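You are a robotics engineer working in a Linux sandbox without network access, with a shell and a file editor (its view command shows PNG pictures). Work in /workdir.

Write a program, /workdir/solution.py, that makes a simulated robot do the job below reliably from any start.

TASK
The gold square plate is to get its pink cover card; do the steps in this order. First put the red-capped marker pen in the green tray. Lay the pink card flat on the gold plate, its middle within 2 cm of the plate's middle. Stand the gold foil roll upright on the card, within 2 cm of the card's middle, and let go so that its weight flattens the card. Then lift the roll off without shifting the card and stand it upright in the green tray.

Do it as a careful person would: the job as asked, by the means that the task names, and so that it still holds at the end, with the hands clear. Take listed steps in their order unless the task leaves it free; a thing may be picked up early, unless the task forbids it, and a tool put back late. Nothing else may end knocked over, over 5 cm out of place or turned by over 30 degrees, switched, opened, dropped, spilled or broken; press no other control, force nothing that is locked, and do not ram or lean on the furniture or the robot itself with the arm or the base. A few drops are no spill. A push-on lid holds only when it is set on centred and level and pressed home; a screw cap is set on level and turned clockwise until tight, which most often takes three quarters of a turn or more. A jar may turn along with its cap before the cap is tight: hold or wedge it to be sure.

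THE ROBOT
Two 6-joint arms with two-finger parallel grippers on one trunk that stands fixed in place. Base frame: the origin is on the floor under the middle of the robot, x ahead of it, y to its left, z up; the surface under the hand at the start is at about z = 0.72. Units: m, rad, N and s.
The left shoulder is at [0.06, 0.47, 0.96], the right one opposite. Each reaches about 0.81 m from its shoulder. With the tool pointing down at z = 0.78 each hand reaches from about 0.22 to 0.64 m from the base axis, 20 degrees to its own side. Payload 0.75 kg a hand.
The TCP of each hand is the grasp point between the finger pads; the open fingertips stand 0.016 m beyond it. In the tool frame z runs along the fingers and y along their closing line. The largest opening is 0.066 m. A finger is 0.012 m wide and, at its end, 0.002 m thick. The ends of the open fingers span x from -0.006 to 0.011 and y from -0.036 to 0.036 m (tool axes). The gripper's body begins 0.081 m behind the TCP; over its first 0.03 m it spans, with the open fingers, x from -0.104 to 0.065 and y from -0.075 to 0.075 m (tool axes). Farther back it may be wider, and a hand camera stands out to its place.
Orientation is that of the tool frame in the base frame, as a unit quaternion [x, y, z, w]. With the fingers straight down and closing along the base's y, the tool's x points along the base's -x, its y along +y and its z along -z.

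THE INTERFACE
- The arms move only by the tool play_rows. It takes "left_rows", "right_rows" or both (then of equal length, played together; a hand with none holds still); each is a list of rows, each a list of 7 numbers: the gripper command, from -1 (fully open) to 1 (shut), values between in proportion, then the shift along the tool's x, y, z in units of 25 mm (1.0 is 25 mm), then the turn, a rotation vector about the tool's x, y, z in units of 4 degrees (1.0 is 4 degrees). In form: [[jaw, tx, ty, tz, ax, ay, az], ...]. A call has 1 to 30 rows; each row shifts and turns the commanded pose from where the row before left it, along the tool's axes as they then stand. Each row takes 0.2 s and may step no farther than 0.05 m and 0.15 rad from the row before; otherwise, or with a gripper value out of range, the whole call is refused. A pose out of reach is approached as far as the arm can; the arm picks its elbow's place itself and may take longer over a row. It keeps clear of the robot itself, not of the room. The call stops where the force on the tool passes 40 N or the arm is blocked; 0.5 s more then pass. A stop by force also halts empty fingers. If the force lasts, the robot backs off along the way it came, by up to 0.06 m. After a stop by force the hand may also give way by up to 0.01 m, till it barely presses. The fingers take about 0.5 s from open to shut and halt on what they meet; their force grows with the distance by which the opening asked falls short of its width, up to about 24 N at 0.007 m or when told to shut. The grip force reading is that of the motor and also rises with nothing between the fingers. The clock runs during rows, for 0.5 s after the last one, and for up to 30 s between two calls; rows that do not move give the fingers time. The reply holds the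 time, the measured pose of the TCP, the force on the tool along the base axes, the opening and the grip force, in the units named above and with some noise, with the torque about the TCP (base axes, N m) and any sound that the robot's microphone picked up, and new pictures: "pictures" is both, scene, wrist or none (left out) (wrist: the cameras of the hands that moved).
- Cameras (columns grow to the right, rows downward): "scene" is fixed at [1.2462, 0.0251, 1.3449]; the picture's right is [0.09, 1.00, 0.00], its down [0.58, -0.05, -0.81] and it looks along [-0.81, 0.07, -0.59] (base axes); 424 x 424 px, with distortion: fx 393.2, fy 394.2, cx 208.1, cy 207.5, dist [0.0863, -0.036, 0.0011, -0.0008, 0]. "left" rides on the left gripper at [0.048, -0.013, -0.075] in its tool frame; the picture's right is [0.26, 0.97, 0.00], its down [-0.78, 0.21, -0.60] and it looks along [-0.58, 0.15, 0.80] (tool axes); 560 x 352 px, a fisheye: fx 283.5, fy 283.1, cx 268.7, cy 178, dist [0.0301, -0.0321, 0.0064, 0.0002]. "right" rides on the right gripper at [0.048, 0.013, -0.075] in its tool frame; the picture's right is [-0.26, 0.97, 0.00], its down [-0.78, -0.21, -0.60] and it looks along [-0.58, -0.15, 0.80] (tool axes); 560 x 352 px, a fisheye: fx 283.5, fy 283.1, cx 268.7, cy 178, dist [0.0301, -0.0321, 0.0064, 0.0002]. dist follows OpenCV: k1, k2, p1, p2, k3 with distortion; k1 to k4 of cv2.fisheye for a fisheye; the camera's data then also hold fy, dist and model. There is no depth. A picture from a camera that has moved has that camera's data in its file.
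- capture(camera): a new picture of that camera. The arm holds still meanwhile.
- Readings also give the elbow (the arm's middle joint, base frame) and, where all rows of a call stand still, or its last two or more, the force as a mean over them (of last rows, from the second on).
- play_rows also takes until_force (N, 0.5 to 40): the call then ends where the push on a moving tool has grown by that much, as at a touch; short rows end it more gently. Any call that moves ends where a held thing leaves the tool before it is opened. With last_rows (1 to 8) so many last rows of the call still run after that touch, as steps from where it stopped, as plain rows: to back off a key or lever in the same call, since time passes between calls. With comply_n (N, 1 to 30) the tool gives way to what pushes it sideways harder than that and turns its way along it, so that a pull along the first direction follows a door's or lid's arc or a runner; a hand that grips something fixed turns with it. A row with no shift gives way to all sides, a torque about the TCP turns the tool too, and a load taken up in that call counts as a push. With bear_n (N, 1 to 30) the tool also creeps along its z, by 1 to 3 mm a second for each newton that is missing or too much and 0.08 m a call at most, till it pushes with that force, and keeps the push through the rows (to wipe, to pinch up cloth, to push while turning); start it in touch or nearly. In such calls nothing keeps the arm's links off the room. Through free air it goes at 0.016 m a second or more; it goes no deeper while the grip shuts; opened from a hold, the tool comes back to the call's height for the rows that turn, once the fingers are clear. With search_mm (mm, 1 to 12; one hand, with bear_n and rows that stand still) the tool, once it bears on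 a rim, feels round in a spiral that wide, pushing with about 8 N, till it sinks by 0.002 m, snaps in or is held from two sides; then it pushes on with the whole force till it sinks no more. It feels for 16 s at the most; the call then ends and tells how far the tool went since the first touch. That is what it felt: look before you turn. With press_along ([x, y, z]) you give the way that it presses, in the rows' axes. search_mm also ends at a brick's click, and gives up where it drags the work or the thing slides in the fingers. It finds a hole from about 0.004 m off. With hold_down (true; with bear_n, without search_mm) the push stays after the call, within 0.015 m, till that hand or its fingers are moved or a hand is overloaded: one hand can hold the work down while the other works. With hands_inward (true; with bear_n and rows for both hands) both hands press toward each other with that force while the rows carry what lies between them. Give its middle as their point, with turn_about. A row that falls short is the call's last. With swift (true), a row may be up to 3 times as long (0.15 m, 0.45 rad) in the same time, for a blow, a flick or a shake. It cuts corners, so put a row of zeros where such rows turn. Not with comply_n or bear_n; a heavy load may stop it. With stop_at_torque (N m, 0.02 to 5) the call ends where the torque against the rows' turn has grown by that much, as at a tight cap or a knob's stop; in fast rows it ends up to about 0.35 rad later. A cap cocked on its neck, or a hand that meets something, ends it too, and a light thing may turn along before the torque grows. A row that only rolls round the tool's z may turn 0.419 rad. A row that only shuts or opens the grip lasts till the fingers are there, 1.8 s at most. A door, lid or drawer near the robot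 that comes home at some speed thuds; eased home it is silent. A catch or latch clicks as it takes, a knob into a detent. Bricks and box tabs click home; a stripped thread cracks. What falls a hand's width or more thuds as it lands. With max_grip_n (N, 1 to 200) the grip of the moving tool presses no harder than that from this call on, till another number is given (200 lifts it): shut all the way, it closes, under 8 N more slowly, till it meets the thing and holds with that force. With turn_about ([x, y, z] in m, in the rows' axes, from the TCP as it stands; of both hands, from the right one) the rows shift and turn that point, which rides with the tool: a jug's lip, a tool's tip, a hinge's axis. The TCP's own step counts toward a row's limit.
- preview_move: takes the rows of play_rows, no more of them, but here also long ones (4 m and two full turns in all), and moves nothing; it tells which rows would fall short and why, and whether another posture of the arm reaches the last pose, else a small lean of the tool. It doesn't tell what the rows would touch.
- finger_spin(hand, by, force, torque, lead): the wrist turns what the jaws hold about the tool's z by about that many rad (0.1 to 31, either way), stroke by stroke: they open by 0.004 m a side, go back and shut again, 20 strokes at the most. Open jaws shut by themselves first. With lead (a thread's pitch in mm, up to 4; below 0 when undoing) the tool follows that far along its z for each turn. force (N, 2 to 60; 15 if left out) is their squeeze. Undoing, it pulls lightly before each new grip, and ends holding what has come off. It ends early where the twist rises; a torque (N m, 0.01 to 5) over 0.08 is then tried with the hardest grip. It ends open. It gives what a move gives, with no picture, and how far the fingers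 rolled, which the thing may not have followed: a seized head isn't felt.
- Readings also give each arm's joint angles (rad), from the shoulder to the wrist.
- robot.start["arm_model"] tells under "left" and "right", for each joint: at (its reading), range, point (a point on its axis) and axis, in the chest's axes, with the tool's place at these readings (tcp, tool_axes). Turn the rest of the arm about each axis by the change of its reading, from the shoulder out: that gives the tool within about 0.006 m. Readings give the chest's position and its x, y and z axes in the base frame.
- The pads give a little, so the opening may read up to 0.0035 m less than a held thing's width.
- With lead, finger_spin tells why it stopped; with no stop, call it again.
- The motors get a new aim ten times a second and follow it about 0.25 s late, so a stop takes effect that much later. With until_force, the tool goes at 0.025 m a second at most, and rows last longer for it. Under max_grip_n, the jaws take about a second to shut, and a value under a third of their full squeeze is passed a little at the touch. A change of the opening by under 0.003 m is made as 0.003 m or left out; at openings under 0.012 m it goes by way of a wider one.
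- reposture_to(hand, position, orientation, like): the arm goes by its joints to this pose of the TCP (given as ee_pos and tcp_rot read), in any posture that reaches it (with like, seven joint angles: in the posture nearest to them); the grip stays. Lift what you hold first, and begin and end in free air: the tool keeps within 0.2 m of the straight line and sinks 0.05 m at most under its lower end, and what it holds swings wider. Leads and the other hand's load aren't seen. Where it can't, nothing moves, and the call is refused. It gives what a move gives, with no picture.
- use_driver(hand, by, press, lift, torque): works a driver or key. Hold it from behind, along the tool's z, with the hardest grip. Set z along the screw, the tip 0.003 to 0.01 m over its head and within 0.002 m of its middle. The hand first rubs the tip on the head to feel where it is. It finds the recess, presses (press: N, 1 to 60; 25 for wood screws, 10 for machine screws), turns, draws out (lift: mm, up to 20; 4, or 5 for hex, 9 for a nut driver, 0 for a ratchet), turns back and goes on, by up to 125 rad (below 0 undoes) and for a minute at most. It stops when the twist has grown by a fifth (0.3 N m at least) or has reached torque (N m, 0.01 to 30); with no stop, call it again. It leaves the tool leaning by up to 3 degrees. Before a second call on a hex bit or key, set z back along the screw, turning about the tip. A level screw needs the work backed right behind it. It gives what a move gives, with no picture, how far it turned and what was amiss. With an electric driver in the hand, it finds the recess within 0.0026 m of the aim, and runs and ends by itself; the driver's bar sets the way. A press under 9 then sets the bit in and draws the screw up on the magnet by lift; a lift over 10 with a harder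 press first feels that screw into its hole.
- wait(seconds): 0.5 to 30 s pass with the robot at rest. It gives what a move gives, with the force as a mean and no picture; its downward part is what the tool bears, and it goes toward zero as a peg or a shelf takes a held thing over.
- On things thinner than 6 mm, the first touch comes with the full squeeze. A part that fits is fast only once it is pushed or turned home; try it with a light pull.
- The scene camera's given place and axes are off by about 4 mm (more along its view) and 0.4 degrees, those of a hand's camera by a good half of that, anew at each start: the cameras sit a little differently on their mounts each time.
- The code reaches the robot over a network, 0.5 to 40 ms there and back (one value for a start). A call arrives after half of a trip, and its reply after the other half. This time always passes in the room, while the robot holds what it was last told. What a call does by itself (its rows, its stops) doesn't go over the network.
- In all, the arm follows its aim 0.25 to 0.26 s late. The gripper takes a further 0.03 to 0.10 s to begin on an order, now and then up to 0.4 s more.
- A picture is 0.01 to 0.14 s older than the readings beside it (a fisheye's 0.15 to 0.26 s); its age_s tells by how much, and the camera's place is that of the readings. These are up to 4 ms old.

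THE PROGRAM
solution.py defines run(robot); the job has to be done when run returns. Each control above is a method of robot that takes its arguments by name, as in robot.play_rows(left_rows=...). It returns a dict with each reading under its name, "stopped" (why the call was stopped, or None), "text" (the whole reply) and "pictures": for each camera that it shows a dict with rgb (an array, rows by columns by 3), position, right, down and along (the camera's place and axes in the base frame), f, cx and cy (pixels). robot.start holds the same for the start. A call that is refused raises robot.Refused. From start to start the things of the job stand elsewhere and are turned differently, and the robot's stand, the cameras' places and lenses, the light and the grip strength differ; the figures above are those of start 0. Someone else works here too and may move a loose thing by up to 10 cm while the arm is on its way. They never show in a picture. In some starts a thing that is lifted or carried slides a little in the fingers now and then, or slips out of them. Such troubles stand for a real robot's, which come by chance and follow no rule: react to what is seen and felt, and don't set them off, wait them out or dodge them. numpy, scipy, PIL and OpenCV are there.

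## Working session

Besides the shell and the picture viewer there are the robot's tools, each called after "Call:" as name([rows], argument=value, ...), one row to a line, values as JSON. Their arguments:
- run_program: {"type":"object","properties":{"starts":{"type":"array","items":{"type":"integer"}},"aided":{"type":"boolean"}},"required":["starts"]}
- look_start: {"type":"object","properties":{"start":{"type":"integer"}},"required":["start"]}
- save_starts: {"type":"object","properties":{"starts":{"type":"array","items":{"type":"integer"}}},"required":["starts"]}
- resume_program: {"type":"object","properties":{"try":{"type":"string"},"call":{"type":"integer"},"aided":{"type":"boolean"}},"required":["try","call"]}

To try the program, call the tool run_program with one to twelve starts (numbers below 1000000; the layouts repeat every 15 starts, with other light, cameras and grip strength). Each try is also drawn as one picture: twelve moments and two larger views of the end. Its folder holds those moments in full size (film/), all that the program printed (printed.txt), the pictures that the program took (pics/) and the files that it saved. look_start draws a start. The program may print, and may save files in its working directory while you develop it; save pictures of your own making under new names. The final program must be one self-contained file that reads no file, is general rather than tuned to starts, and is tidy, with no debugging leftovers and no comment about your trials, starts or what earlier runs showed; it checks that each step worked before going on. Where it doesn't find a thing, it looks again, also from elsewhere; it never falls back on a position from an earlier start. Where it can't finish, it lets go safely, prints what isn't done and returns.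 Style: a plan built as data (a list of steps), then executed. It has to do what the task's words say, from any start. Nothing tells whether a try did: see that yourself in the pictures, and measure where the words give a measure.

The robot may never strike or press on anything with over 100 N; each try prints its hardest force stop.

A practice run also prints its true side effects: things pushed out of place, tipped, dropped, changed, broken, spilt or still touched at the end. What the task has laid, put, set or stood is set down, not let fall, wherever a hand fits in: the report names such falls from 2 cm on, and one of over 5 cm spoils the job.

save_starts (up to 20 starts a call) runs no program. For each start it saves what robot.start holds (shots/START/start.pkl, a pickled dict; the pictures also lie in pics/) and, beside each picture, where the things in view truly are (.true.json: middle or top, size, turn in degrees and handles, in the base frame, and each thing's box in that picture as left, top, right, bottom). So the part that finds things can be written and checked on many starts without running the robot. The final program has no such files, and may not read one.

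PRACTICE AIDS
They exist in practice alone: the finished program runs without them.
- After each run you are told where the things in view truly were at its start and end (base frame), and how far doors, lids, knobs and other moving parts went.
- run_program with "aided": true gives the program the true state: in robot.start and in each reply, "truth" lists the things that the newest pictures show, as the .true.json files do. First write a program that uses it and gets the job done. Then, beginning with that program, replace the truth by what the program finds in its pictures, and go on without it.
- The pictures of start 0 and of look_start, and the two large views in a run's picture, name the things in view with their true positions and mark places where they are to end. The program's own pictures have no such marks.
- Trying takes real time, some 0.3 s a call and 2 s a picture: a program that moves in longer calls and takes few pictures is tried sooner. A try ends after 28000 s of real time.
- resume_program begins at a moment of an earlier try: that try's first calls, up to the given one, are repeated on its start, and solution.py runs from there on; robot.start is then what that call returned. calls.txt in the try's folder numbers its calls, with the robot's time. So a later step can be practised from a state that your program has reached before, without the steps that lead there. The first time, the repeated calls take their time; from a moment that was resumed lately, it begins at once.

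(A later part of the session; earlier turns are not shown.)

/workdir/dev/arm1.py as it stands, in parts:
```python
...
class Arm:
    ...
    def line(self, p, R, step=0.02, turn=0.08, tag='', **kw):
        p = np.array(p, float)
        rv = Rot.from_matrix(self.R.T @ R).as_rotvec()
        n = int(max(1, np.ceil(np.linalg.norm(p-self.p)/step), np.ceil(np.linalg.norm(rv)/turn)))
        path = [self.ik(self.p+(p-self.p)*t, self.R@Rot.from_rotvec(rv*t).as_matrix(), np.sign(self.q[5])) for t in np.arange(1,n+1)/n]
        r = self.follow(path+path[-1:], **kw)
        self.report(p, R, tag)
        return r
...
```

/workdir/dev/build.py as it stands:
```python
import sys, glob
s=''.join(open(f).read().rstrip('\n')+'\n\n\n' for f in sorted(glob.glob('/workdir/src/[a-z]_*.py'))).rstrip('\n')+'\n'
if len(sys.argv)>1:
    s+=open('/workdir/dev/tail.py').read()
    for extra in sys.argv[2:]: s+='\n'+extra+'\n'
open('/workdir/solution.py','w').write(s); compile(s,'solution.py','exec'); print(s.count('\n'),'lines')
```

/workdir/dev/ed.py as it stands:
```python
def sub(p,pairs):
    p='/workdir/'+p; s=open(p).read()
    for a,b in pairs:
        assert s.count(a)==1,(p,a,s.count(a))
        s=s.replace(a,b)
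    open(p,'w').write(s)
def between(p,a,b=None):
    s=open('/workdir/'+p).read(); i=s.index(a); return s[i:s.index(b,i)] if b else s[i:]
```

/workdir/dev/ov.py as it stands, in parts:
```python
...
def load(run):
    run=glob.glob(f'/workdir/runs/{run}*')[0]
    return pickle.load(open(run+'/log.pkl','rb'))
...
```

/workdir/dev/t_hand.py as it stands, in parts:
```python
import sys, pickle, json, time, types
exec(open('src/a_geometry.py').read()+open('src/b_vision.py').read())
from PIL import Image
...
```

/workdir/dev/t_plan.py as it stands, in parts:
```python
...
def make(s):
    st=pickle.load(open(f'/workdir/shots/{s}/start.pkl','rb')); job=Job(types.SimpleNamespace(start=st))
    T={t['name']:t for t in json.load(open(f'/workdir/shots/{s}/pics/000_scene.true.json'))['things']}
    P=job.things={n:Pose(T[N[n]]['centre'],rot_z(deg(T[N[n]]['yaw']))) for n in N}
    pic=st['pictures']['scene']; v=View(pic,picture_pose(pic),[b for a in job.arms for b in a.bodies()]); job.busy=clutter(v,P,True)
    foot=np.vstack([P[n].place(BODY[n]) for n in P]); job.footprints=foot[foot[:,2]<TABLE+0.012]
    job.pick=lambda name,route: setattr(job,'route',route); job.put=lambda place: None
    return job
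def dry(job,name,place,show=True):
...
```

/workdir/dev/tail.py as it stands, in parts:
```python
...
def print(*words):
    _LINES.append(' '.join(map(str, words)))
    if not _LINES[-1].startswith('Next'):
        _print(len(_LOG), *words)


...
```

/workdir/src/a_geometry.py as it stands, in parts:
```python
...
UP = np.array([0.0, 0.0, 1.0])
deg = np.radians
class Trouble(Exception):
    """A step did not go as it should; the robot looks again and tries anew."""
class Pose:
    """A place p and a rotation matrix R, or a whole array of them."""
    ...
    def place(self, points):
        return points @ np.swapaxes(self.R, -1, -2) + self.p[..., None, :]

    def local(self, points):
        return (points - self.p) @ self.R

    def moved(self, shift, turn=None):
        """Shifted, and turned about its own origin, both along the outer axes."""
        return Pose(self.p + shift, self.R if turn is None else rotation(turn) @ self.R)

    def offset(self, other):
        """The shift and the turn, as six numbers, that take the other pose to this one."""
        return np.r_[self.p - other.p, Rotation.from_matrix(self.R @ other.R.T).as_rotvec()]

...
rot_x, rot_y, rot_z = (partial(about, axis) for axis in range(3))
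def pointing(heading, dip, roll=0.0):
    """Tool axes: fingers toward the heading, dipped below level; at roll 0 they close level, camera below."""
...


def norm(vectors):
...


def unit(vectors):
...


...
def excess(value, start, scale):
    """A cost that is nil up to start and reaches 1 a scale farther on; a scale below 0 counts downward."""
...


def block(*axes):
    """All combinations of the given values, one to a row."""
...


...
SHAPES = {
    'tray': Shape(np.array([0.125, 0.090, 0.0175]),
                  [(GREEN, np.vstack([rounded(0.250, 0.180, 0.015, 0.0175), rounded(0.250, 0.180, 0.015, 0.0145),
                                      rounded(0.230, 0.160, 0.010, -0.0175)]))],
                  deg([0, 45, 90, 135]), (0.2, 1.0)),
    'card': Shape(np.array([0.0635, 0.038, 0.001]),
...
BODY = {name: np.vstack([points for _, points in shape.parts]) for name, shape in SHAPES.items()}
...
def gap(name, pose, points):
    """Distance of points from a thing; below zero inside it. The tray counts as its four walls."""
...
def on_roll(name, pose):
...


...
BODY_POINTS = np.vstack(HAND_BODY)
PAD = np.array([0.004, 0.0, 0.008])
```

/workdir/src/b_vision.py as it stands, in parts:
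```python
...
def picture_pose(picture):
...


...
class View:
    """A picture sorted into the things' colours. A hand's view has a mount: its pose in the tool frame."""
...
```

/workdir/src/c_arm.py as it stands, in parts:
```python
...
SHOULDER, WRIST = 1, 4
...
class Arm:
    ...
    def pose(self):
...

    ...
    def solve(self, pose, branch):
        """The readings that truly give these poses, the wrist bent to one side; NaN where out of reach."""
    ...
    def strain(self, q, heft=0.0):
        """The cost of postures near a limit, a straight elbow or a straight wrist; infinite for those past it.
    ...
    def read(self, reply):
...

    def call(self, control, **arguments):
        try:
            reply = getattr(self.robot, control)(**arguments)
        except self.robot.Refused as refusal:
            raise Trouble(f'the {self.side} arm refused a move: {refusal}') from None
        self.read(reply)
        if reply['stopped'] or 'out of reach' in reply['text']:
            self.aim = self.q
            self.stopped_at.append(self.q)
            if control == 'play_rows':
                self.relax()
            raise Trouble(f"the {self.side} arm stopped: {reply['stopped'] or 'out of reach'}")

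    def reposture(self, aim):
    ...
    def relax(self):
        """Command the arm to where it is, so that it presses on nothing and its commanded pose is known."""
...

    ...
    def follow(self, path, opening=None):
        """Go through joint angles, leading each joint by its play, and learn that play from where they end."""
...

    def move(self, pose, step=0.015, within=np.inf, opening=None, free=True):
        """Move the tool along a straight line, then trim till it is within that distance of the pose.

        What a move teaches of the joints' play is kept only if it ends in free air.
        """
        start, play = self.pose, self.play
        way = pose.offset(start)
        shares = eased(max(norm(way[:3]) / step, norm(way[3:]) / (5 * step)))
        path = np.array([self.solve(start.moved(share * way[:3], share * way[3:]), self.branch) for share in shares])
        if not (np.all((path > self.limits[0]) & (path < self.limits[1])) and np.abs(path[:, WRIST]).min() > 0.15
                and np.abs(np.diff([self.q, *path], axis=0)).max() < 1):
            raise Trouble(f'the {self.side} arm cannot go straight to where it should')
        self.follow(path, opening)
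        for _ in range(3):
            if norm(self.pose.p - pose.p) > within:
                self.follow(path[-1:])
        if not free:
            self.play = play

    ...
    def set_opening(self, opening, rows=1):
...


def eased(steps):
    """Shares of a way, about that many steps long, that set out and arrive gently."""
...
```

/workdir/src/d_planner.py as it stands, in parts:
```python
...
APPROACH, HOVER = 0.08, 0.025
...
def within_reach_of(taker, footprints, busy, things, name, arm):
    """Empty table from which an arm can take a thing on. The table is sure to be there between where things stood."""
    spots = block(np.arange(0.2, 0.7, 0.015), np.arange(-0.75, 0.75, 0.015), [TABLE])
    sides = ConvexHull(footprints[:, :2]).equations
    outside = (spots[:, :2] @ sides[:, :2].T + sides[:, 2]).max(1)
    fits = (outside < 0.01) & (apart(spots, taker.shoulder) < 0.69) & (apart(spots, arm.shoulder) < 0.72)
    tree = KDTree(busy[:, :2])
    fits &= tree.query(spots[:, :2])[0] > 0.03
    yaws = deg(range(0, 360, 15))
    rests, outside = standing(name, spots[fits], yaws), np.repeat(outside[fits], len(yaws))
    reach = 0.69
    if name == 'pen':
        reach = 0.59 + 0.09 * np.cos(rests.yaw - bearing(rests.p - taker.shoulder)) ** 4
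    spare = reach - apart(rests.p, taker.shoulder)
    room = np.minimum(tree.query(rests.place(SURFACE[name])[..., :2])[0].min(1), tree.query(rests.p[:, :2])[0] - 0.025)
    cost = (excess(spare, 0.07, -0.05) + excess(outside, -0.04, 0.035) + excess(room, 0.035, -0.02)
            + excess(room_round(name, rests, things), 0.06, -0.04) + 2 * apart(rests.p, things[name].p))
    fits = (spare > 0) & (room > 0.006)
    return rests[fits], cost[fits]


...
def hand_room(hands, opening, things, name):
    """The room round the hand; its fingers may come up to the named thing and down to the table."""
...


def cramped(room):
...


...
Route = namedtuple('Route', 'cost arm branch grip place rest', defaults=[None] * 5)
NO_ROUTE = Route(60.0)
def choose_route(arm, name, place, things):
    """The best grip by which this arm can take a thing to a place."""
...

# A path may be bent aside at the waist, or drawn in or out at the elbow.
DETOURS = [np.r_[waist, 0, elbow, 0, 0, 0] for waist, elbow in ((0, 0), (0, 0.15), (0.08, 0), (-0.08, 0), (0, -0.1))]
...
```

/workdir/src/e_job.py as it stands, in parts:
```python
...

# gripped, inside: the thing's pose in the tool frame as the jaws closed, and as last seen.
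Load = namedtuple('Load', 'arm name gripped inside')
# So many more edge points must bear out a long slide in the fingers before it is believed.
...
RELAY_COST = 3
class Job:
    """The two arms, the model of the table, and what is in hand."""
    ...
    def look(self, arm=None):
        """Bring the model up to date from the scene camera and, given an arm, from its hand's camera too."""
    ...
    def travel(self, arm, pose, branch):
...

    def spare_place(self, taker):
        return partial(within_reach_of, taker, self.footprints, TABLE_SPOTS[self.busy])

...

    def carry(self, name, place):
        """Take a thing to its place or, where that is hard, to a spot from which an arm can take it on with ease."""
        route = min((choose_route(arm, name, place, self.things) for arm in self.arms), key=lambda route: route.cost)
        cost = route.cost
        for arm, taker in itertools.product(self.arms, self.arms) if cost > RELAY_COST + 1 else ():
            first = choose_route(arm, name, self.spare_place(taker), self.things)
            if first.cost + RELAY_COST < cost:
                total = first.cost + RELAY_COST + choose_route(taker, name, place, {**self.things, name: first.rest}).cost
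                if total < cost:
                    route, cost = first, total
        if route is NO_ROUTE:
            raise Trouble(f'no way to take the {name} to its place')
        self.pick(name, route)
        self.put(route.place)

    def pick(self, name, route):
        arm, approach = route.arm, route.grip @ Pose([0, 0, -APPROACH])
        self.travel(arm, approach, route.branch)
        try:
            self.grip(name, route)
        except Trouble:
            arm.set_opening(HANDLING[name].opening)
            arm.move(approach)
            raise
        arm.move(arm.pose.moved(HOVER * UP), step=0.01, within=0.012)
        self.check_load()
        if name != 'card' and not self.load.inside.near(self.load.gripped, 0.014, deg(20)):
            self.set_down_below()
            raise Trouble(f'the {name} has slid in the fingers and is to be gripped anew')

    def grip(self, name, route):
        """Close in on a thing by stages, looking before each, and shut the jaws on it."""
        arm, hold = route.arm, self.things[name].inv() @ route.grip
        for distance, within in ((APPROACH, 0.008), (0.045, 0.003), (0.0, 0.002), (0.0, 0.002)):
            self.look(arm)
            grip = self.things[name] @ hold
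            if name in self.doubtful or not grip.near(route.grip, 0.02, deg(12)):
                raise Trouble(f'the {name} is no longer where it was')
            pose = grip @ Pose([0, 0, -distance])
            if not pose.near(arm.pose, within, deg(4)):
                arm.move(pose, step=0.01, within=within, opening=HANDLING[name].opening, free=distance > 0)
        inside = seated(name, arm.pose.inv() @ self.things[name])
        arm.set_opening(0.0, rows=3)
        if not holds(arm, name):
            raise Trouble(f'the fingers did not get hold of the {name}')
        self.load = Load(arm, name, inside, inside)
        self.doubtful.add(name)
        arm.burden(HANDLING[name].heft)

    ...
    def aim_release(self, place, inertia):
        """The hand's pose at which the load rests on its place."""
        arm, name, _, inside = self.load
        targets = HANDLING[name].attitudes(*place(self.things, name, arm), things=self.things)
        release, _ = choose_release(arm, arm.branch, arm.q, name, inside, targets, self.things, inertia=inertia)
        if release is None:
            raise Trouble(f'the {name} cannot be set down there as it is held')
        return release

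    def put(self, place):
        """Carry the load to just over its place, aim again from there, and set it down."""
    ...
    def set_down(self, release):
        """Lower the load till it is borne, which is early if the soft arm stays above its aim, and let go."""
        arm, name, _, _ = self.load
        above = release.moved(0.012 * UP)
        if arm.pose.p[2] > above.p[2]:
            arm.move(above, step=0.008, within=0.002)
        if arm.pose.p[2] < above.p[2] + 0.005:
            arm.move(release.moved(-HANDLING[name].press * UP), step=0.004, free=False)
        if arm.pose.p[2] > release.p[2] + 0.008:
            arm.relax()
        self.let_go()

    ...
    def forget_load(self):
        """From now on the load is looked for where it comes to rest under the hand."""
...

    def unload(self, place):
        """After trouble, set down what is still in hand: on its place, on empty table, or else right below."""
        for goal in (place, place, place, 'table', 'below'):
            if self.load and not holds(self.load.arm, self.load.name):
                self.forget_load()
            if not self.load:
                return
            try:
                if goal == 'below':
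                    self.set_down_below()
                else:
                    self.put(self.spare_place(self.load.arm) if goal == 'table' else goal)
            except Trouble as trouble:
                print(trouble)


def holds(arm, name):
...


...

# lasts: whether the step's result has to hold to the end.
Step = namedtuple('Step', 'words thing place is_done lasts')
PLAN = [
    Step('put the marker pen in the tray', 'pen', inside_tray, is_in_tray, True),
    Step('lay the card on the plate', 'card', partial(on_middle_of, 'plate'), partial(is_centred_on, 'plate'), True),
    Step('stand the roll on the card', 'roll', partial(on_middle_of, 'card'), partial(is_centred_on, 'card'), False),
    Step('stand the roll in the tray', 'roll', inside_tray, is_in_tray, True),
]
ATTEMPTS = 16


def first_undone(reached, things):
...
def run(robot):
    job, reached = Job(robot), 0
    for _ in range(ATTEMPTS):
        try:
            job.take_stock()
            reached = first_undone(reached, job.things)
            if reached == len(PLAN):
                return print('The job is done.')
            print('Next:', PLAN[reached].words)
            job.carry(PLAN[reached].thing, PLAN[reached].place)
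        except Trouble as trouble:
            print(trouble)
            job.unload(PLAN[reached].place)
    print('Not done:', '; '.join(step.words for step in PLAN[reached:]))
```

```bash
cd /workdir; cat > dev/t_30.py <<'EOF'
import sys, pickle, json, time, faulthandler
faulthandler.enable()
exec(''.join(open(f'src/{f}.py').read() for f in ('a_geometry','b_vision','c_arm','d_planner','e_job')))
from PIL import Image
np.set_printoptions(linewidth=200, suppress=True, precision=3)
def pic(n):
    d=json.load(open(f'runs/017_start30/pics/{n}.json')); d={k:(np.array(v) if isinstance(v,list) else v) for k,v in d.items()}
    d['rgb']=np.array(Image.open(f'runs/017_start30/pics/{n}.png').convert('RGB')); return d
import glob
names=sorted(f.split('/')[-1][:-4] for f in glob.glob('runs/017_start30/pics/*scene.png'))
job=Job.__new__(Job); job.things={}; job.doubtful=set(SHAPES); job.load=None; job.arms=[]; job.busy=True
for n in [names[0]]+names[-6:]:
    p=pic(n); job.scene_view=lambda: View(p,picture_pose(p),[])
    t=time.time(); job.look(); print(n,f'{time.time()-t:.1f}',job.doubtful,{k:v.p for k,v in job.things.items()},flush=True)
EOF
timeout 300 python3 dev/t_30.py
```

```text
000_scene 0.5 set() {'tray': array([ 0.681, -0.129,  0.738]), 'card': array([0.687, 0.332, 0.804]), 'roll': array([0.687, 0.333, 0.761]), 'plate': array([0.617, 0.096, 0.725]), 'pen': array([0.422, 0.134, 0.729])}
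110_scene 0.6 {'card'} {'tray': array([ 0.68 , -0.129,  0.738]), 'card': array([0.687, 0.332, 0.804]), 'roll': array([0.614, 0.093, 0.771]), 'plate': array([0.617, 0.096, 0.725]), 'pen': array([ 0.655, -0.102,  0.733])}
112_scene 0.3 {'card'} {'tray': array([ 0.681, -0.129,  0.738]), 'card': array([0.687, 0.332, 0.804]), 'roll': array([0.614, 0.093, 0.771]), 'plate': array([0.617, 0.096, 0.725]), 'pen': array([ 0.655, -0.102,  0.733])}
114_scene 0.3 {'card'} {'tray': array([ 0.681, -0.129,  0.738]), 'card': array([0.687, 0.332, 0.804]), 'roll': array([0.614, 0.093, 0.771]), 'plate': array([0.617, 0.096, 0.725]), 'pen': array([ 0.655, -0.102,  0.733])}
117_scene 0.3 {'card'} {'tray': array([ 0.681, -0.129,  0.738]), 'card': array([0.687, 0.332, 0.804]), 'roll': array([0.614, 0.093, 0.771]), 'plate': array([0.617, 0.096, 0.725]), 'pen': array([ 0.655, -0.102,  0.733])}
120_scene 0.3 {'card'} {'tray': array([ 0.681, -0.129,  0.738]), 'card': array([0.687, 0.332, 0.804]), 'roll': array([0.613, 0.094, 0.771]), 'plate': array([0.617, 0.096, 0.725]), 'pen': array([ 0.655, -0.102,  0.733])}
128_scene 0.4 {'card', 'plate'} {'tray': array([ 0.681, -0.129,  0.738]), 'card': array([0.687, 0.332, 0.804]), 'roll': array([0.641, 0.046, 0.762]), 'plate': array([0.617, 0.096, 0.725]), 'pen': array([ 0.655, -0.102,  0.733])}
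```

```bash
cd /workdir; cp solution.py dev/solution_017.py; cat > solution.py <<'EOF'
def run(robot):
    s = robot.start
    print(s['text'][:900])
    r = robot.capture(camera='left')
    r = robot.capture(camera='scene')
    for t in r.get('truth') or []: print(t['name'], t['centre'], t.get('tilt'), t.get('yaw'))
    r = robot.wait(seconds=1.0)
    print(r['text'][:900])
    r = robot.capture(camera='scene')
    for t in r.get('truth') or []: print(t['name'], t['centre'], t.get('tilt'), t.get('yaw'))
EOF
```

```text
(no output)
```

Call:
resume_program(try="017_start30", call=111, aided=true)

```text
start 30: the program ran to its end; ended at 163 s after 4 calls; force stops 0; side effects: lot card doesn't lie flat; foil roll was let fall 2 cm into its place; picture: runs/018_start30/film.png
truly, at the start (base frame, m): marker pen middle [0.412, 0.123, 0.729], turned -124.0 degrees; tray middle [0.675, -0.142, 0.737], turned 137.0 degrees; lot card middle [0.684, 0.324, 0.804], turned -85.0 degrees; blanking plate middle [0.612, 0.085, 0.724], turned 34.0 degrees; foil roll middle [0.684, 0.324, 0.761], turned -85.0 degrees
truly, at the end (base frame, m): marker pen middle [0.65, -0.114, 0.733], turned -178.0 degrees; tray middle [0.675, -0.142, 0.737], turned 137.0 degrees; lot card middle [0.63, 0.057, 0.732], turned -79.0 degrees; blanking plate middle [0.612, 0.085, 0.724], turned 34.0 degrees; foil roll middle [0.646, 0.039, 0.771], turned -123.0 degrees; dusty plate middle [0.75, 0.15, 0.724], turned -180.0 degrees
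clock: 161.4
left_ee_pos: [0.6092, 0.0757, 0.8276]
left_tcp_rot: [0.435, 0.839, -0.129, 0.3]
left_ft_force: [0.5, -1.3, 0.0]
left_moment: [-0.06, 0.08, 0.06]
left_width: 0.0
left_gripper_force: 24.1
left_joint angles: [0.565, 0.937, 0.0, 0.991, 0.347, 0.604, -0.62]
left_elbow: [0.294, 0.3221, 1.0901]
right_ee_pos: [0.3019, -0.4811, 1.0068]
right_tcp_rot: [0.014, 1.0, 0.012, 0.025]
right_ft_force: [-0.5, -0.4, -0.6]
right_moment: [0.11, -0.02, -0.01]
right_width: 0.0659
right_gripper_force: 0.1
right_joint angles: [-0.066, -0.403, 0.0, 2.15, 0.026, 1.346, -0.045]
right_elbow: [-0.0032, -0.466, 1.2591]
left joints allow a turn about the tool's z of: [2.443, -3.665]
chest position: [0.0, 0.0, 0.96]
chest axes: [[1.0, 0.0, 0.0], [0.0, 1.0, 0.0], [0.0, 0.0, 1.0]]
stopped in row 5 (left hand): the held thing left the tool; the commanded pose is now the measured one
marker pen [0.65, -0.114, 0.733] 0 -178.0
tray [0.675, -0.142, 0.737] 0 137.0
lot card [0.63, 0.057, 0.732] 10 -79.0
blanking plate [0.612, 0.085, 0.724] 0 34.0
foil roll [0.646, 0.039, 0.771] 10 -123.0
dusty plate [0.75, 0.15, 0.724] 0 -180.0
clock: 163.0
left_ee_pos: [0.6092, 0.0757, 0.8276]
left_tcp_rot: [0.436, 0.838, -0.129, 0.3]
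left_ft_force: [1.4, 0.1, 0.2]
left_mean force: [1.33, -0.68, -0.12]
left_moment: [-0.07, 0.08, 0.06]
left_width: 0.0
left_gripper_force: 24.2
left_joint angles: [0.565, 0.937, 0.0, 0.991, 0.347, 0.604, -0.62]
left_elbow: [0.294, 0.3221, 1.0901]
right_ee_pos: [0.3019, -0.4811, 1.0068]
right_tcp_rot: [0.014, 1.0, 0.012, 0.025]
right_ft_force: [-0.2, -1.0, 0.6]
right_mean force: [-0.48, -0.76, 0.12]
right_moment: [0.06, 0.0, -0.01]
right_width: 0.0659
right_gripper_force: 0.0
right_joint angles: [-0.066, -0.403, 0.0, 2.15, 0.026, 1.346, -0.045]
right_elbow: [-0.0032, -0.466, 1.2591]
chest position: [0.0, 0.0, 0.96]
chest axes: [[1.0, 0.0, 0.0], [0.0, 1.0, 0.0], [0.0, 0.0, 1.0]]
marker pen [0.65, -0.114, 0.733] 0 -178.0
tray [0.675, -0.142, 0.737] 0 137.0
lot card [0.63, 0.057, 0.732] 10 -79.0
blanking plate [0.612, 0.085, 0.724] 0 34.0
foil roll [0.646, 0.039, 0.771] 10 -123.0
dusty plate [0.75, 0.15, 0.724] 0 -180.0
```

```bash
cd /workdir; cat dev/t_plan.py; free -g; cat dev/ov.py | head -50
```

```text
"""t_plan.py A B [all]: the routes that the planner takes, from the true places."""
import sys, pickle, json, time, types, glob
exec(''.join(open(f).read() for f in sorted(glob.glob('/workdir/src/[a-z]_*.py'))))
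np.set_printoptions(linewidth=200, suppress=True, precision=2)
N={'tray':'tray','card':'lot card','roll':'foil roll','plate':'blanking plate','pen':'marker pen'}
def make(s):
    st=pickle.load(open(f'/workdir/shots/{s}/start.pkl','rb')); job=Job(types.SimpleNamespace(start=st))
    T={t['name']:t for t in json.load(open(f'/workdir/shots/{s}/pics/000_scene.true.json'))['things']}
    P=job.things={n:Pose(T[N[n]]['centre'],rot_z(deg(T[N[n]]['yaw']))) for n in N}
    pic=st['pictures']['scene']; v=View(pic,picture_pose(pic),[b for a in job.arms for b in a.bodies()]); job.busy=clutter(v,P,True)
    foot=np.vstack([P[n].place(BODY[n]) for n in P]); job.footprints=foot[foot[:,2]<TABLE+0.012]
    job.pick=lambda name,route: setattr(job,'route',route); job.put=lambda place: None
    return job
def dry(job,name,place,show=True):
    P=job.things; total=[]
    for hop in range(4):
        t0=time.time()
        try: job.carry(name,place)
        except Trouble as t: show and print('   ',t); return None
        r=job.route; relay=r.place is not place; inside=seated(name,r.grip.inv()@P[name]); rel=r.rest@inside.inv(); q=r.arm.solve(r.grip,r.branch)
        if show: print(f'    {name:5s}{"relay" if relay else "     "} {r.arm.side:5s} {time.time()-t0:.1f}s cost {r.cost:.1f} dip {np.degrees(np.arcsin(-r.grip.R[2,2])):.0f}>{np.degrees(np.arcsin(-rel.R[2,2])):.0f}',q,r.arm.solve(rel,r.branch),r.rest.p)
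        P[name]=Pose(r.rest.p,rot_z(r.rest.yaw)); total.append(r.cost)
        if name=='card': P[name]=Pose(P['plate'].p+0.0055*UP,rot_z(P[name].yaw))
        if not relay: return total
if __name__=='__main__':
    for s in range(int(sys.argv[1]),int(sys.argv[2])):
        job=make(s); print('layout',s)
        for step in PLAN: dry(job,step.thing,step.place)
               total        used        free      shared  buff/cache   available
Mem:               3           0           3           0           0           3
Swap:              0           0           0
"""ov.py RUN idx... : model outlines over the pictures of the looks that ended at these calls. L=1 shows labels."""
import sys, pickle, glob, os, types
exec(''.join(open(f).read() for f in sorted(glob.glob('/workdir/src/[a-z]_*.py'))))
from PIL import Image
np.set_printoptions(linewidth=200, suppress=True, precision=1)
PAL=np.array([[0,0,0],[255,100,200],[255,200,0],[0,200,0],[255,0,0],[255,255,255]],np.uint8)
def load(run):
    run=glob.glob(f'/workdir/runs/{run}*')[0]
    return pickle.load(open(run+'/log.pkl','rb'))
def rebuild(D,i):
    """views, things, arms at look i"""
    L=D['log']; m=L[i-1]['model']; rb=types.SimpleNamespace(start=D['start'])
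    arms=[Arm(rb,'left'),Arm(rb,'right')]
    for a in arms:
        d=m['arms'][a.side]; a.q,a.error,a.width,a.mount,a.doubt=d['q'],d['error'],d['width'],Pose(*d['mount']),d['doubt']; a.checked_at=a.pose
    things={n:Pose(*p) for n,p in m['things'].items()}
    cam=L[i-1]['kw']['camera']; j=i if cam=='scene' else i-1
    pic=L[j-1]['reply']['pictures']['scene']
    views=[(View(pic,picture_pose(pic),[b for a in arms for b in a.bodies()]),pic)]; arm=None
    if cam!='scene':
        arm=arms[cam=='right']; pic=L[i-1]['reply']['pictures'][cam]
        views.append((View(pic,arm.pose@arm.mount,arm.bodies()[:4]+arms[cam=='left'].bodies(),arm.mount),pic))
    return views,things,arms,arm
def draw(v,pic,things,labels=False,k=1):
    im=(255*(pic['rgb']/255)**0.7).astype(np.uint8)
    if labels: im=np.where(v.labels[...,None]>0,PAL[v.labels],im//2)
    im=cv2.resize(im,None,fx=k,fy=k,interpolation=cv2.INTER_CUBIC if not labels else cv2.INTER_NEAREST)
    for c in cv2.findContours(v.hidden.astype(np.uint8),cv2.RETR_LIST,cv2.CHAIN_APPROX_NONE)[0]: cv2.polylines(im,[(c*k+(k-1)/2).astype(np.int32)],True,(0,0,255),1)
    cam=v.seen_from(things)
    for n in things:
        if n not in SHAPES: continue
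        for c,b in SHAPES[n].parts:
            cs=silhouette(cam.local(things[n].place(b))); e=np.linspace(cs,np.roll(cs,-1,0),8,endpoint=False,axis=1).reshape(-1,3)
            if (unit(e)[:,2]>0.3).any(): cv2.polylines(im,[np.round((v.lens.pixels(e)*k+(k-1)/2)*8).astype(np.int32)],True,(0,255,255),1,cv2.LINE_AA,3)
    return im
def tile(views,things,tag,labels=False):
    t=np.zeros((352,560+352,3),np.uint8); v,pic=views[0]
    im=draw(v,pic,things,labels,2); uv=v.lens.pixels(v.camera.local(np.array([p.p for n,p in things.items() if n in SHAPES])))*2
    c=(uv.min(0)+uv.max(0))/2; h=int(min(424,max(176,np.ptp(uv,axis=0).max()/2+90))); c=np.clip(c,h,848-h).astype(int)
    t[:,560:]=cv2.resize(im[c[1]-h:c[1]+h,c[0]-h:c[0]+h],(352,352),interpolation=cv2.INTER_AREA)
    if len(views)>1: t[:,:560]=draw(*views[1],things,labels)
    cv2.putText(t,tag,(5,20),0,0.7,(255,255,0),2); return t
def sheet(tiles,out='/workdir/pics/ov.png',per=2):
    while len(tiles)%per: tiles.append(tiles[0]*0)
    Image.fromarray(np.vstack([np.hstack(tiles[i:i+per]) for i in range(0,len(tiles),per)])).save(out)
if __name__=='__main__':
    D=load(sys.argv[1]); tiles=[]
    for i in map(int,sys.argv[2:]):
        views,things,arms,arm=rebuild(D,i)
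        print(i,' | '.join(' '.join(f'{n}:{a:.2f}/{b:.2f}' for n in things for a,b in [v.evidence(n,things)] if a>0) for v,_ in views))
```

```bash
cd /workdir; cat > dev/t_mem.py <<'EOF'
import resource; resource.setrlimit(resource.RLIMIT_AS,(3*2**30,3*2**30))
import sys; sys.argv=['x']; __name__='m'
exec(open('dev/t_plan.py').read())
job=make(30); P=job.things
P['card']=Pose([0.63,0.057,0.73],rot_z(deg(-79))); P['roll']=Pose([0.646,0.039,0.771])
for arm in job.arms:
    r,c=job.spare_place(arm)(P,'card',arm); print(len(c), 'rests ->', len(c)*16*273*3*8/1e9,'GB per array')
try: dry(job,'card',PLAN[1].place)
except MemoryError as e: print('MemoryError',e)
print(resource.getrusage(resource.RUSAGE_SELF).ru_maxrss/1e6,'GB')
EOF
python3 dev/t_mem.py
```

```text
536 rests -> 0.056189952 GB per array
504 rests -> 0.052835328 GB per array
    no way to take the card to its place
0.477808 GB
```

```bash
cd /workdir; python3 dev/build.py dev "ATTEMPTS = 7" "
import resource as _res
def _trace(f):
    def g(*a, **k):
        if len(_LOG) > 100:
            open('trace.txt', 'a').write(f'{len(_LOG)} in {f.__name__} {_res.getrusage(0).ru_maxrss} cpu {_time.process_time():.1f}\n')
        return f(*a, **k)
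    return g
for _n in ('rested', 'search', 'clutter', 'choose_route', 'choose_release', 'choose_path'):
    globals()[_n] = _trace(globals()[_n])
"
```

```text
1612 lines
```

Call:
run_program(starts=[30], aided=true)

```text
start 30: the program ran to its end; ended at 290 s after 197 calls; force stops 0; side effects: none; picture: runs/019_start30/film.png
truly, at the start (base frame, m): marker pen middle [0.412, 0.123, 0.729], turned -124.0 degrees; tray middle [0.675, -0.142, 0.737], turned 137.0 degrees; lot card middle [0.684, 0.324, 0.804], turned -85.0 degrees; blanking plate middle [0.612, 0.085, 0.724], turned 34.0 degrees; foil roll middle [0.684, 0.324, 0.761], turned -85.0 degrees
truly, at the end (base frame, m): marker pen middle [0.651, -0.112, 0.733], turned -177.0 degrees; tray middle [0.675, -0.142, 0.737], turned 137.0 degrees; lot card middle [0.613, 0.082, 0.73], turned -83.0 degrees; blanking plate middle [0.612, 0.085, 0.724], turned 34.0 degrees; foil roll middle [0.689, -0.179, 0.765], turned -127.0 degrees
123 the roll has slid in the fingers and is to be gripped anew
197 The job is done.
```

```bash
cd /workdir; cat > dev/seed30.txt <<'EOF'
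_REACHED = 3
_init = Job.__init__
def _seeded(self, robot):
    _init(self, robot)
    self.things = {'tray': Pose([0.681, -0.129, 0.7375], rot_z(deg(137))), 'card': Pose([0.615, 0.094, 0.730], rot_z(deg(-83))),
                   'roll': Pose([0.613, 0.094, 0.7725]), 'plate': Pose([0.617, 0.096, 0.7245], rot_z(deg(34))), 'pen': Pose([0.655, -0.102, 0.733], rot_z(deg(-178)))}
    self.doubtful = {'roll'}
    self.footprints = np.vstack([Pose([0.687, 0.333, 0.7615]).place(BODY['roll']), Pose([0.422, 0.134, 0.729], rot_z(deg(-124))).place(BODY['pen'])])
Job.__init__ = _seeded
EOF
python3 dev/build.py dev "ATTEMPTS = 2" "$(cat dev/seed30.txt)" "
import resource as _res
def _trace(f):
    def g(*a, **k):
        _print(f'{len(_LOG)} in {f.__name__} {_res.getrusage(0).ru_maxrss} cpu {_time.process_time():.1f}', flush=True)
        return f(*a, **k)
    return g
for _n in ('search', 'clutter', 'choose_route', 'choose_path'):
    globals()[_n] = _trace(globals()[_n])
_print([(_k, _res.getrlimit(getattr(_res, _k))) for _k in ('RLIMIT_AS', 'RLIMIT_CPU', 'RLIMIT_DATA')])
"
```

```text
1622 lines
```

Call:
resume_program(try="017_start30", call=114, aided=true)

```text
start 30: the program ran to its end; ended at 175 s after 4 calls; force stops 0; side effects: lot card doesn't lie flat; foil roll was let fall 2 cm into its place; picture: runs/020_start30/film.png
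truly, at the start (base frame, m): marker pen middle [0.412, 0.123, 0.729], turned -124.0 degrees; tray middle [0.675, -0.142, 0.737], turned 137.0 degrees; lot card middle [0.684, 0.324, 0.804], turned -85.0 degrees; blanking plate middle [0.612, 0.085, 0.724], turned 34.0 degrees; foil roll middle [0.684, 0.324, 0.761], turned -85.0 degrees
truly, at the end (base frame, m): marker pen middle [0.65, -0.114, 0.733], turned -178.0 degrees; tray middle [0.675, -0.142, 0.737], turned 137.0 degrees; lot card middle [0.63, 0.057, 0.732], turned -79.0 degrees; blanking plate middle [0.612, 0.085, 0.724], turned 34.0 degrees; foil roll middle [0.646, 0.039, 0.771], turned -123.0 degrees
[('RLIMIT_AS', (-1, -1)), ('RLIMIT_CPU', (-1, -1)), ('RLIMIT_DATA', (-1, -1))]
1 in search 166712 cpu 0.6
1 in clutter 166712 cpu 0.9
1 in choose_route 166712 cpu 0.9
1 in choose_route 166712 cpu 0.9
1 in choose_route 166712 cpu 1.0
1 in choose_route 2626848 cpu 4.6
1 in choose_route 2626848 cpu 5.0
1 in choose_route 2626848 cpu 5.6
1 no way to take the card to its place
2 in search 2626848 cpu 6.1
2 in clutter 2626848 cpu 6.4
2 in choose_route 2626848 cpu 6.4
2 in choose_route 2626848 cpu 6.4
2 in choose_route 2626848 cpu 6.5
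2 in choose_route 2638096 cpu 9.6
2 in choose_route 2638096 cpu 10.0
2 in choose_route 2638096 cpu 10.6
2 no way to take the card to its place
2 Not done: lay the card on the plate; stand the roll on the card; stand the roll in the tray
```

```bash
cd /workdir; cp -r src dev/src_017; python3 - <<'EOF'
exec(open('dev/ed.py').read())
sub('src/c_arm.py',[
("""            self.aim = self.q
            self.stopped_at.append(self.q)
            if control == 'play_rows':
                self.relax()
            raise""","""            self.aim = self.q
            if 'left the tool' not in reply['text']:
                self.stopped_at.append(self.q)
                if control == 'play_rows':
                    self.relax()
            raise"""),
(between('src/c_arm.py','    def move(self, pose','        self.follow(path, opening)'),
'''    def line(self, start, end, step):
        """Joint angles along a straight line of the tool."""
        way = end.offset(start)
        shares = eased(max(norm(way[:3]) / step, norm(way[3:]) / (5 * step)))
        return np.array([self.solve(start.moved(share * way[:3], share * way[3:]), self.branch) for share in shares])

    def move(self, pose, step=0.015, within=np.inf, opening=None, free=True, via=()):
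        """Move the tool along straight lines, then trim till it is within that distance of the pose.

        What a move teaches of the joints' play is kept only if it is made in free air.
        """
        corners, play = [self.pose, *via, pose], self.play
        path = np.vstack([self.line(start, end, step) for start, end in zip(corners, corners[1:])])
        if not (np.all((path > self.limits[0]) & (path < self.limits[1])) and np.abs(path[:, WRIST]).min() > 0.15
                and np.abs(np.diff([self.q, *path], axis=0)).max() < 1):
            raise Trouble(f'the {self.side} arm cannot go straight to where it should')
'''),
])
sub('src/a_geometry.py',[
("PAD = np.array([0.004, 0.0, 0.008])","PAD, TIP = np.array([0.004, 0.0, 0.008]), np.array([0.005, 0.0, 0.016])"),
])
sub('src/d_planner.py',[
("""# A path may be bent aside""",'''def slide_ends(things):
    """Where to press on a card that lies askew, so that the plate bears the push, and where to draw that spot to."""
    card, plate = things['card'], things['plate']
    way = (plate.p - card.p) * [1, 1, 0]
    start = plate.p + (SHAPES['plate'].half[2] + 0.002) * UP - unit(way) * min(norm(way), 0.03)
    if (np.abs(card.local(start)) > SHAPES['card'].half - 0.006)[:2].any():
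        raise Trouble('the card lies off the plate, where it cannot be taken up')
    return start, start + unit(way) * min(norm(way), 0.06)


def choose_slide(arm, things):
    """The best way for this arm to set its shut fingertips on the card and slide it."""
    heading, dip, spin = block(deg(range(0, 360, 15)), deg([90, 75, 60, 50, 40]), (0, np.pi)).T
    R, others = pointing(heading, dip, spin), {name: pose for name, pose in things.items() if name != 'card'}
    ways = [Pose(spot + lift * UP - R @ TIP, R) for spot in slide_ends(things) for lift in (0, APPROACH)]
    postures = np.array([arm.solve(way, 1) for way in ways])
    costs = (arm.strain(postures).max(0) + 1e3 * (np.ptp(postures, axis=0).max(1) > 1) + excess(dip, deg(75), -deg(30))
             + cramped(np.min([hand_room(way, 0.0, others, 'plate') for way in ways], 0)))
    best = costs.argmin()
    return Route(costs[best], arm, 1, ways[0][best]) if costs[best] < NO_ROUTE.cost else NO_ROUTE


# A path may be bent aside'''),
("""    \"\"\"Empty table from which an arm can take a thing on. The table is sure to be there between where things stood.\"\"\"
""","""    \"\"\"Empty table from which an arm can take a thing on. The table is sure to be there between where things stood.\"\"\"
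    taker = taker or arm
"""),
])
sub('src/e_job.py',[
("""# gripped, inside: the thing's pose in the tool frame as the jaws closed, and as last seen.
Load = namedtuple('Load', 'arm name gripped inside')""","""# gripped, inside: the thing's pose in the tool frame as the jaws closed, and as last seen.
Load = namedtuple('Load', 'arm name gripped inside')"""),
("    def spare_place(self, taker):\n","    def spare_place(self, taker=None):\n"),
(between('src/e_job.py','    def carry(self','    def pick('),'''    def carry(self, name, place):
        """Take a thing to its place or, where that is hard, to a spot from which an arm can take it on with ease."""
        route = min((choose_route(arm, name, place, self.things) for arm in self.arms), key=lambda route: route.cost)
        cost = route.cost
        for arm, taker in itertools.product(self.arms, self.arms) if cost > RELAY_COST + 1 and name != 'card' else ():
            first = choose_route(arm, name, self.spare_place(taker), self.things)
            if first.cost + RELAY_COST < cost:
                second = choose_route(taker, name, place, {**self.things, name: first.rest})
                if first.cost + RELAY_COST + second.cost < cost:
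                    route, cost = first, first.cost + RELAY_COST + second.cost
        if route is NO_ROUTE:
            raise Trouble(f'no way to take the {name} to its place')
        try:
            self.pick(name, route)
            self.put(route.place)
        except Trouble as trouble:
            print(trouble)
            self.unload(route.place)

    def lay(self, name, place):
        """Carry the card from the top of the roll; one that lies askew is cleared of the roll and slid home."""
        card, roll = self.things[name], self.things['roll']
        if on_roll(name, card):
            self.carry(name, place)
        elif gap(name, card, np.r_[roll.p[:2], card.p[2]]) < 0.04:
            self.carry('roll', self.spare_place())
        else:
            self.slide_card()

    def slide_card(self):
        route = min((choose_slide(arm, self.things) for arm in self.arms), key=lambda route: route.cost)
        if route is NO_ROUTE:
            raise Trouble('no way to slide the card')
        arm, R = route.arm, route.grip.R
        self.travel(arm, route.grip.moved(APPROACH * UP), route.branch)
        self.look(arm)
        start, end = (Pose(spot - R @ TIP, R) for spot in slide_ends(self.things))
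        arm.set_opening(0.0)
        arm.move(start.moved(0.015 * UP), step=0.01, within=0.003)
        arm.move(end.moved(HOVER * UP), step=0.005, free=False, via=[start.moved(-0.008 * UP), end.moved(-0.008 * UP)])
        self.doubtful.add('card')

'''),
("""            if self.load and not holds(self.load.arm, self.load.name):
                self.forget_load()
""","""            if self.load and not holds(self.load.arm, self.load.name):
                self.load.arm.set_opening(0.012)
                self.forget_load()
"""),
("self.put(self.spare_place(self.load.arm) if goal == 'table' else goal)","self.put(self.spare_place() if goal == 'table' else goal)"),
(between('src/e_job.py','# lasts: whether','ATTEMPTS = 16'),'''# lasts: whether the step's result has to hold to the end.
Step = namedtuple('Step', 'words action thing place is_done lasts')
PLAN = [
    Step('put the marker pen in the tray', Job.carry, 'pen', inside_tray, is_in_tray, lasts=True),
    Step('lay the card on the plate', Job.lay, 'card',
         partial(on_middle_of, 'plate'), partial(is_centred_on, 'plate'), lasts=True),
    Step('stand the roll on the card', Job.carry, 'roll',
         partial(on_middle_of, 'card'), partial(is_centred_on, 'card'), lasts=False),
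    Step('stand the roll in the tray', Job.carry, 'roll', inside_tray, is_in_tray, lasts=True),
]
'''),
("""            print('Next:', PLAN[reached].words)
            job.carry(PLAN[reached].thing, PLAN[reached].place)
        except Trouble as trouble:
            print(trouble)
            job.unload(PLAN[reached].place)
""","""            step = PLAN[reached]
            print('Next:', step.words)
            step.action(job, step.thing, step.place)
        except Trouble as trouble:
            print(trouble)
"""),
])
EOF
sed -n '/def unload/,/^def holds/p' src/e_job.py
```

```text
    def unload(self, place):
        """After trouble, set down what is still in hand: on its place, on empty table, or else right below."""
        for goal in (place, place, place, 'table', 'below'):
            if self.load and not holds(self.load.arm, self.load.name):
                self.load.arm.set_opening(0.012)
                self.forget_load()
            if not self.load:
                return
            try:
                if goal == 'below':
                    self.set_down_below()
                else:
                    self.put(self.spare_place() if goal == 'table' else goal)
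            except Trouble as trouble:
                print(trouble)


def holds(arm, name):
```

```bash
cd /workdir; python3 - <<'EOF'
exec(open('dev/ed.py').read())
sub('src/e_job.py',[
("""# gripped, inside: the thing's pose in the tool frame as the jaws closed, and as last seen.
Load = namedtuple('Load', 'arm name gripped inside')""","""# inside, gripped: the thing's pose in the tool frame as last seen, and as the jaws closed; place: where it is to go.
Load = namedtuple('Load', 'arm name inside gripped place')"""),
("""        try:
            self.pick(name, route)
            self.put(route.place)
        except Trouble as trouble:
            print(trouble)
            self.unload(route.place)
""","""        self.pick(name, route)
        self.put(route.place)
"""),
("self.load = Load(arm, name, inside, inside)","self.load = Load(arm, name, inside, inside, route.place)"),
(between('src/e_job.py','    def unload(self','def holds('),'''    def unload(self):
        """After trouble, set down what is still in hand: on its place, on empty table, or else right where it is."""
        if not self.load:
            return
        arm, name, *_, place = self.load
        for way_out in [partial(self.put, place)] * 3 + [partial(self.put, self.spare_place()), self.set_down_below,
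                                                         self.let_go]:
            try:
                if self.load and holds(arm, name):
                    way_out()
                elif self.load:
                    self.forget_load()
                    arm.set_opening(0.012)
            except Trouble as trouble:
                print(trouble)


'''),
("""        except Trouble as trouble:
            print(trouble)
    print('Not""","""        except Trouble as trouble:
            print(trouble)
            job.unload()
    print('Not"""),
])
s=open('src/e_job.py').read()
s=s.replace("arm, name, _, inside = self.load","arm, name, inside, *_ = self.load").replace("arm, name, _, _ = self.load","arm, name, *_ = self.load")
open('src/e_job.py','w').write(s)
EOF
grep -n "= self.load" src/e_job.py; grep -n "Load(" dev/*.py | grep -v solution_ ; python3 dev/build.py dev "ATTEMPTS = 10" "$(cat dev/seed30.txt)"
```

```text
72:        held = self.load.name if self.load else None
74:            self.things[held] = self.load.arm.pose @ self.load.inside
86:                self.load = self.load._replace(inside=poses['hand'].inv() @ poses[held])
132:            things = {name: pose for name, pose in things.items() if name != self.load.name}
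133:            load = self.load.inside.place(SURFACE[self.load.name])
229:        arm, name, inside, *_ = self.load
238:        arm, release = self.load.arm, self.aim_release(place, 0.25)
249:        arm, name, *_ = self.load
260:        arm, name, inside, *_ = self.load
266:        arm, name, inside, *_ = self.load
277:        arm, name, inside, *_ = self.load
287:        arm, name, *_, place = self.load
dev/replay.py:21:                        inside=seated(n,a.pose.inv()@job.things[n]); job.load=Load(a,n,inside,inside); job.doubtful.add(n)
1665 lines
```

Call:
resume_program(try="017_start30", call=114, aided=true)

```text
start 30: the program ran to its end; ended at 223 s after 42 calls; force stops 5, the hardest at 40 N; side effects: lot card doesn't lie flat; picture: runs/021_start30/film.png
truly, at the start (base frame, m): marker pen middle [0.412, 0.123, 0.729], turned -124.0 degrees; tray middle [0.675, -0.142, 0.737], turned 137.0 degrees; lot card middle [0.684, 0.324, 0.804], turned -85.0 degrees; blanking plate middle [0.612, 0.085, 0.724], turned 34.0 degrees; foil roll middle [0.684, 0.324, 0.761], turned -85.0 degrees
truly, at the end (base frame, m): marker pen middle [0.65, -0.114, 0.733], turned -178.0 degrees; tray middle [0.675, -0.142, 0.737], turned 137.0 degrees; lot card middle [0.63, 0.058, 0.732], turned -79.0 degrees; blanking plate middle [0.612, 0.085, 0.724], turned 34.0 degrees; foil roll middle [0.658, 0.038, 0.77], turned -126.0 degrees
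15    STOP 15 stopped in row 4 (left hand): the force on the tool passed its limit at 40 N (the readings are from after the stop); the commanded pose is now the measured one
16 the left arm stopped: stopped in row 4 (left hand): the force on the tool passed its limit at 40 N (the readings are from after the stop); the commanded pose is now the measured one
17    STOP 17 stopped in row 3 (left hand): the force on the tool passed its limit at 40 N (the readings are from after the stop); the commanded pose is now the measured one
18 the left arm stopped: stopped in row 3 (left hand): the force on the tool passed its limit at 40 N (the readings are from after the stop); the commanded pose is now the measured one
19    STOP 19 stopped in row 4 (left hand): the force on the tool passed its limit at 40 N (the readings are from after the stop); the commanded pose is now the measured one
20 the left arm stopped: stopped in row 4 (left hand): the force on the tool passed its limit at 40 N (the readings are from after the stop); the commanded pose is now the measured one
21    STOP 21 stopped in row 4 (left hand): the force on the tool passed its limit at 40 N (the readings are from after the stop); the commanded pose is now the measured one
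22 the left arm stopped: stopped in row 4 (left hand): the force on the tool passed its limit at 40 N (the readings are from after the stop); the commanded pose is now the measured one
23    STOP 23 stopped in row 3 (left hand): the force on the tool passed its limit at 40 N (the readings are from after the stop); the commanded pose is now the measured one
24 the left arm stopped: stopped in row 3 (left hand): the force on the tool passed its limit at 40 N (the readings are from after the stop); the commanded pose is now the measured one
32 no way to take the roll to its place
33 no way to take the roll to its place
34 no way to take the roll to its place
35 no way to take the roll to its place
36 no way to take the roll to its place
37 no way to take the roll to its place
38 no way to take the roll to its place
39 no way to take the roll to its place
40 no way to take the roll to its place
40 Not done: lay the card on the plate; stand the roll on the card; stand the roll in the tray
```

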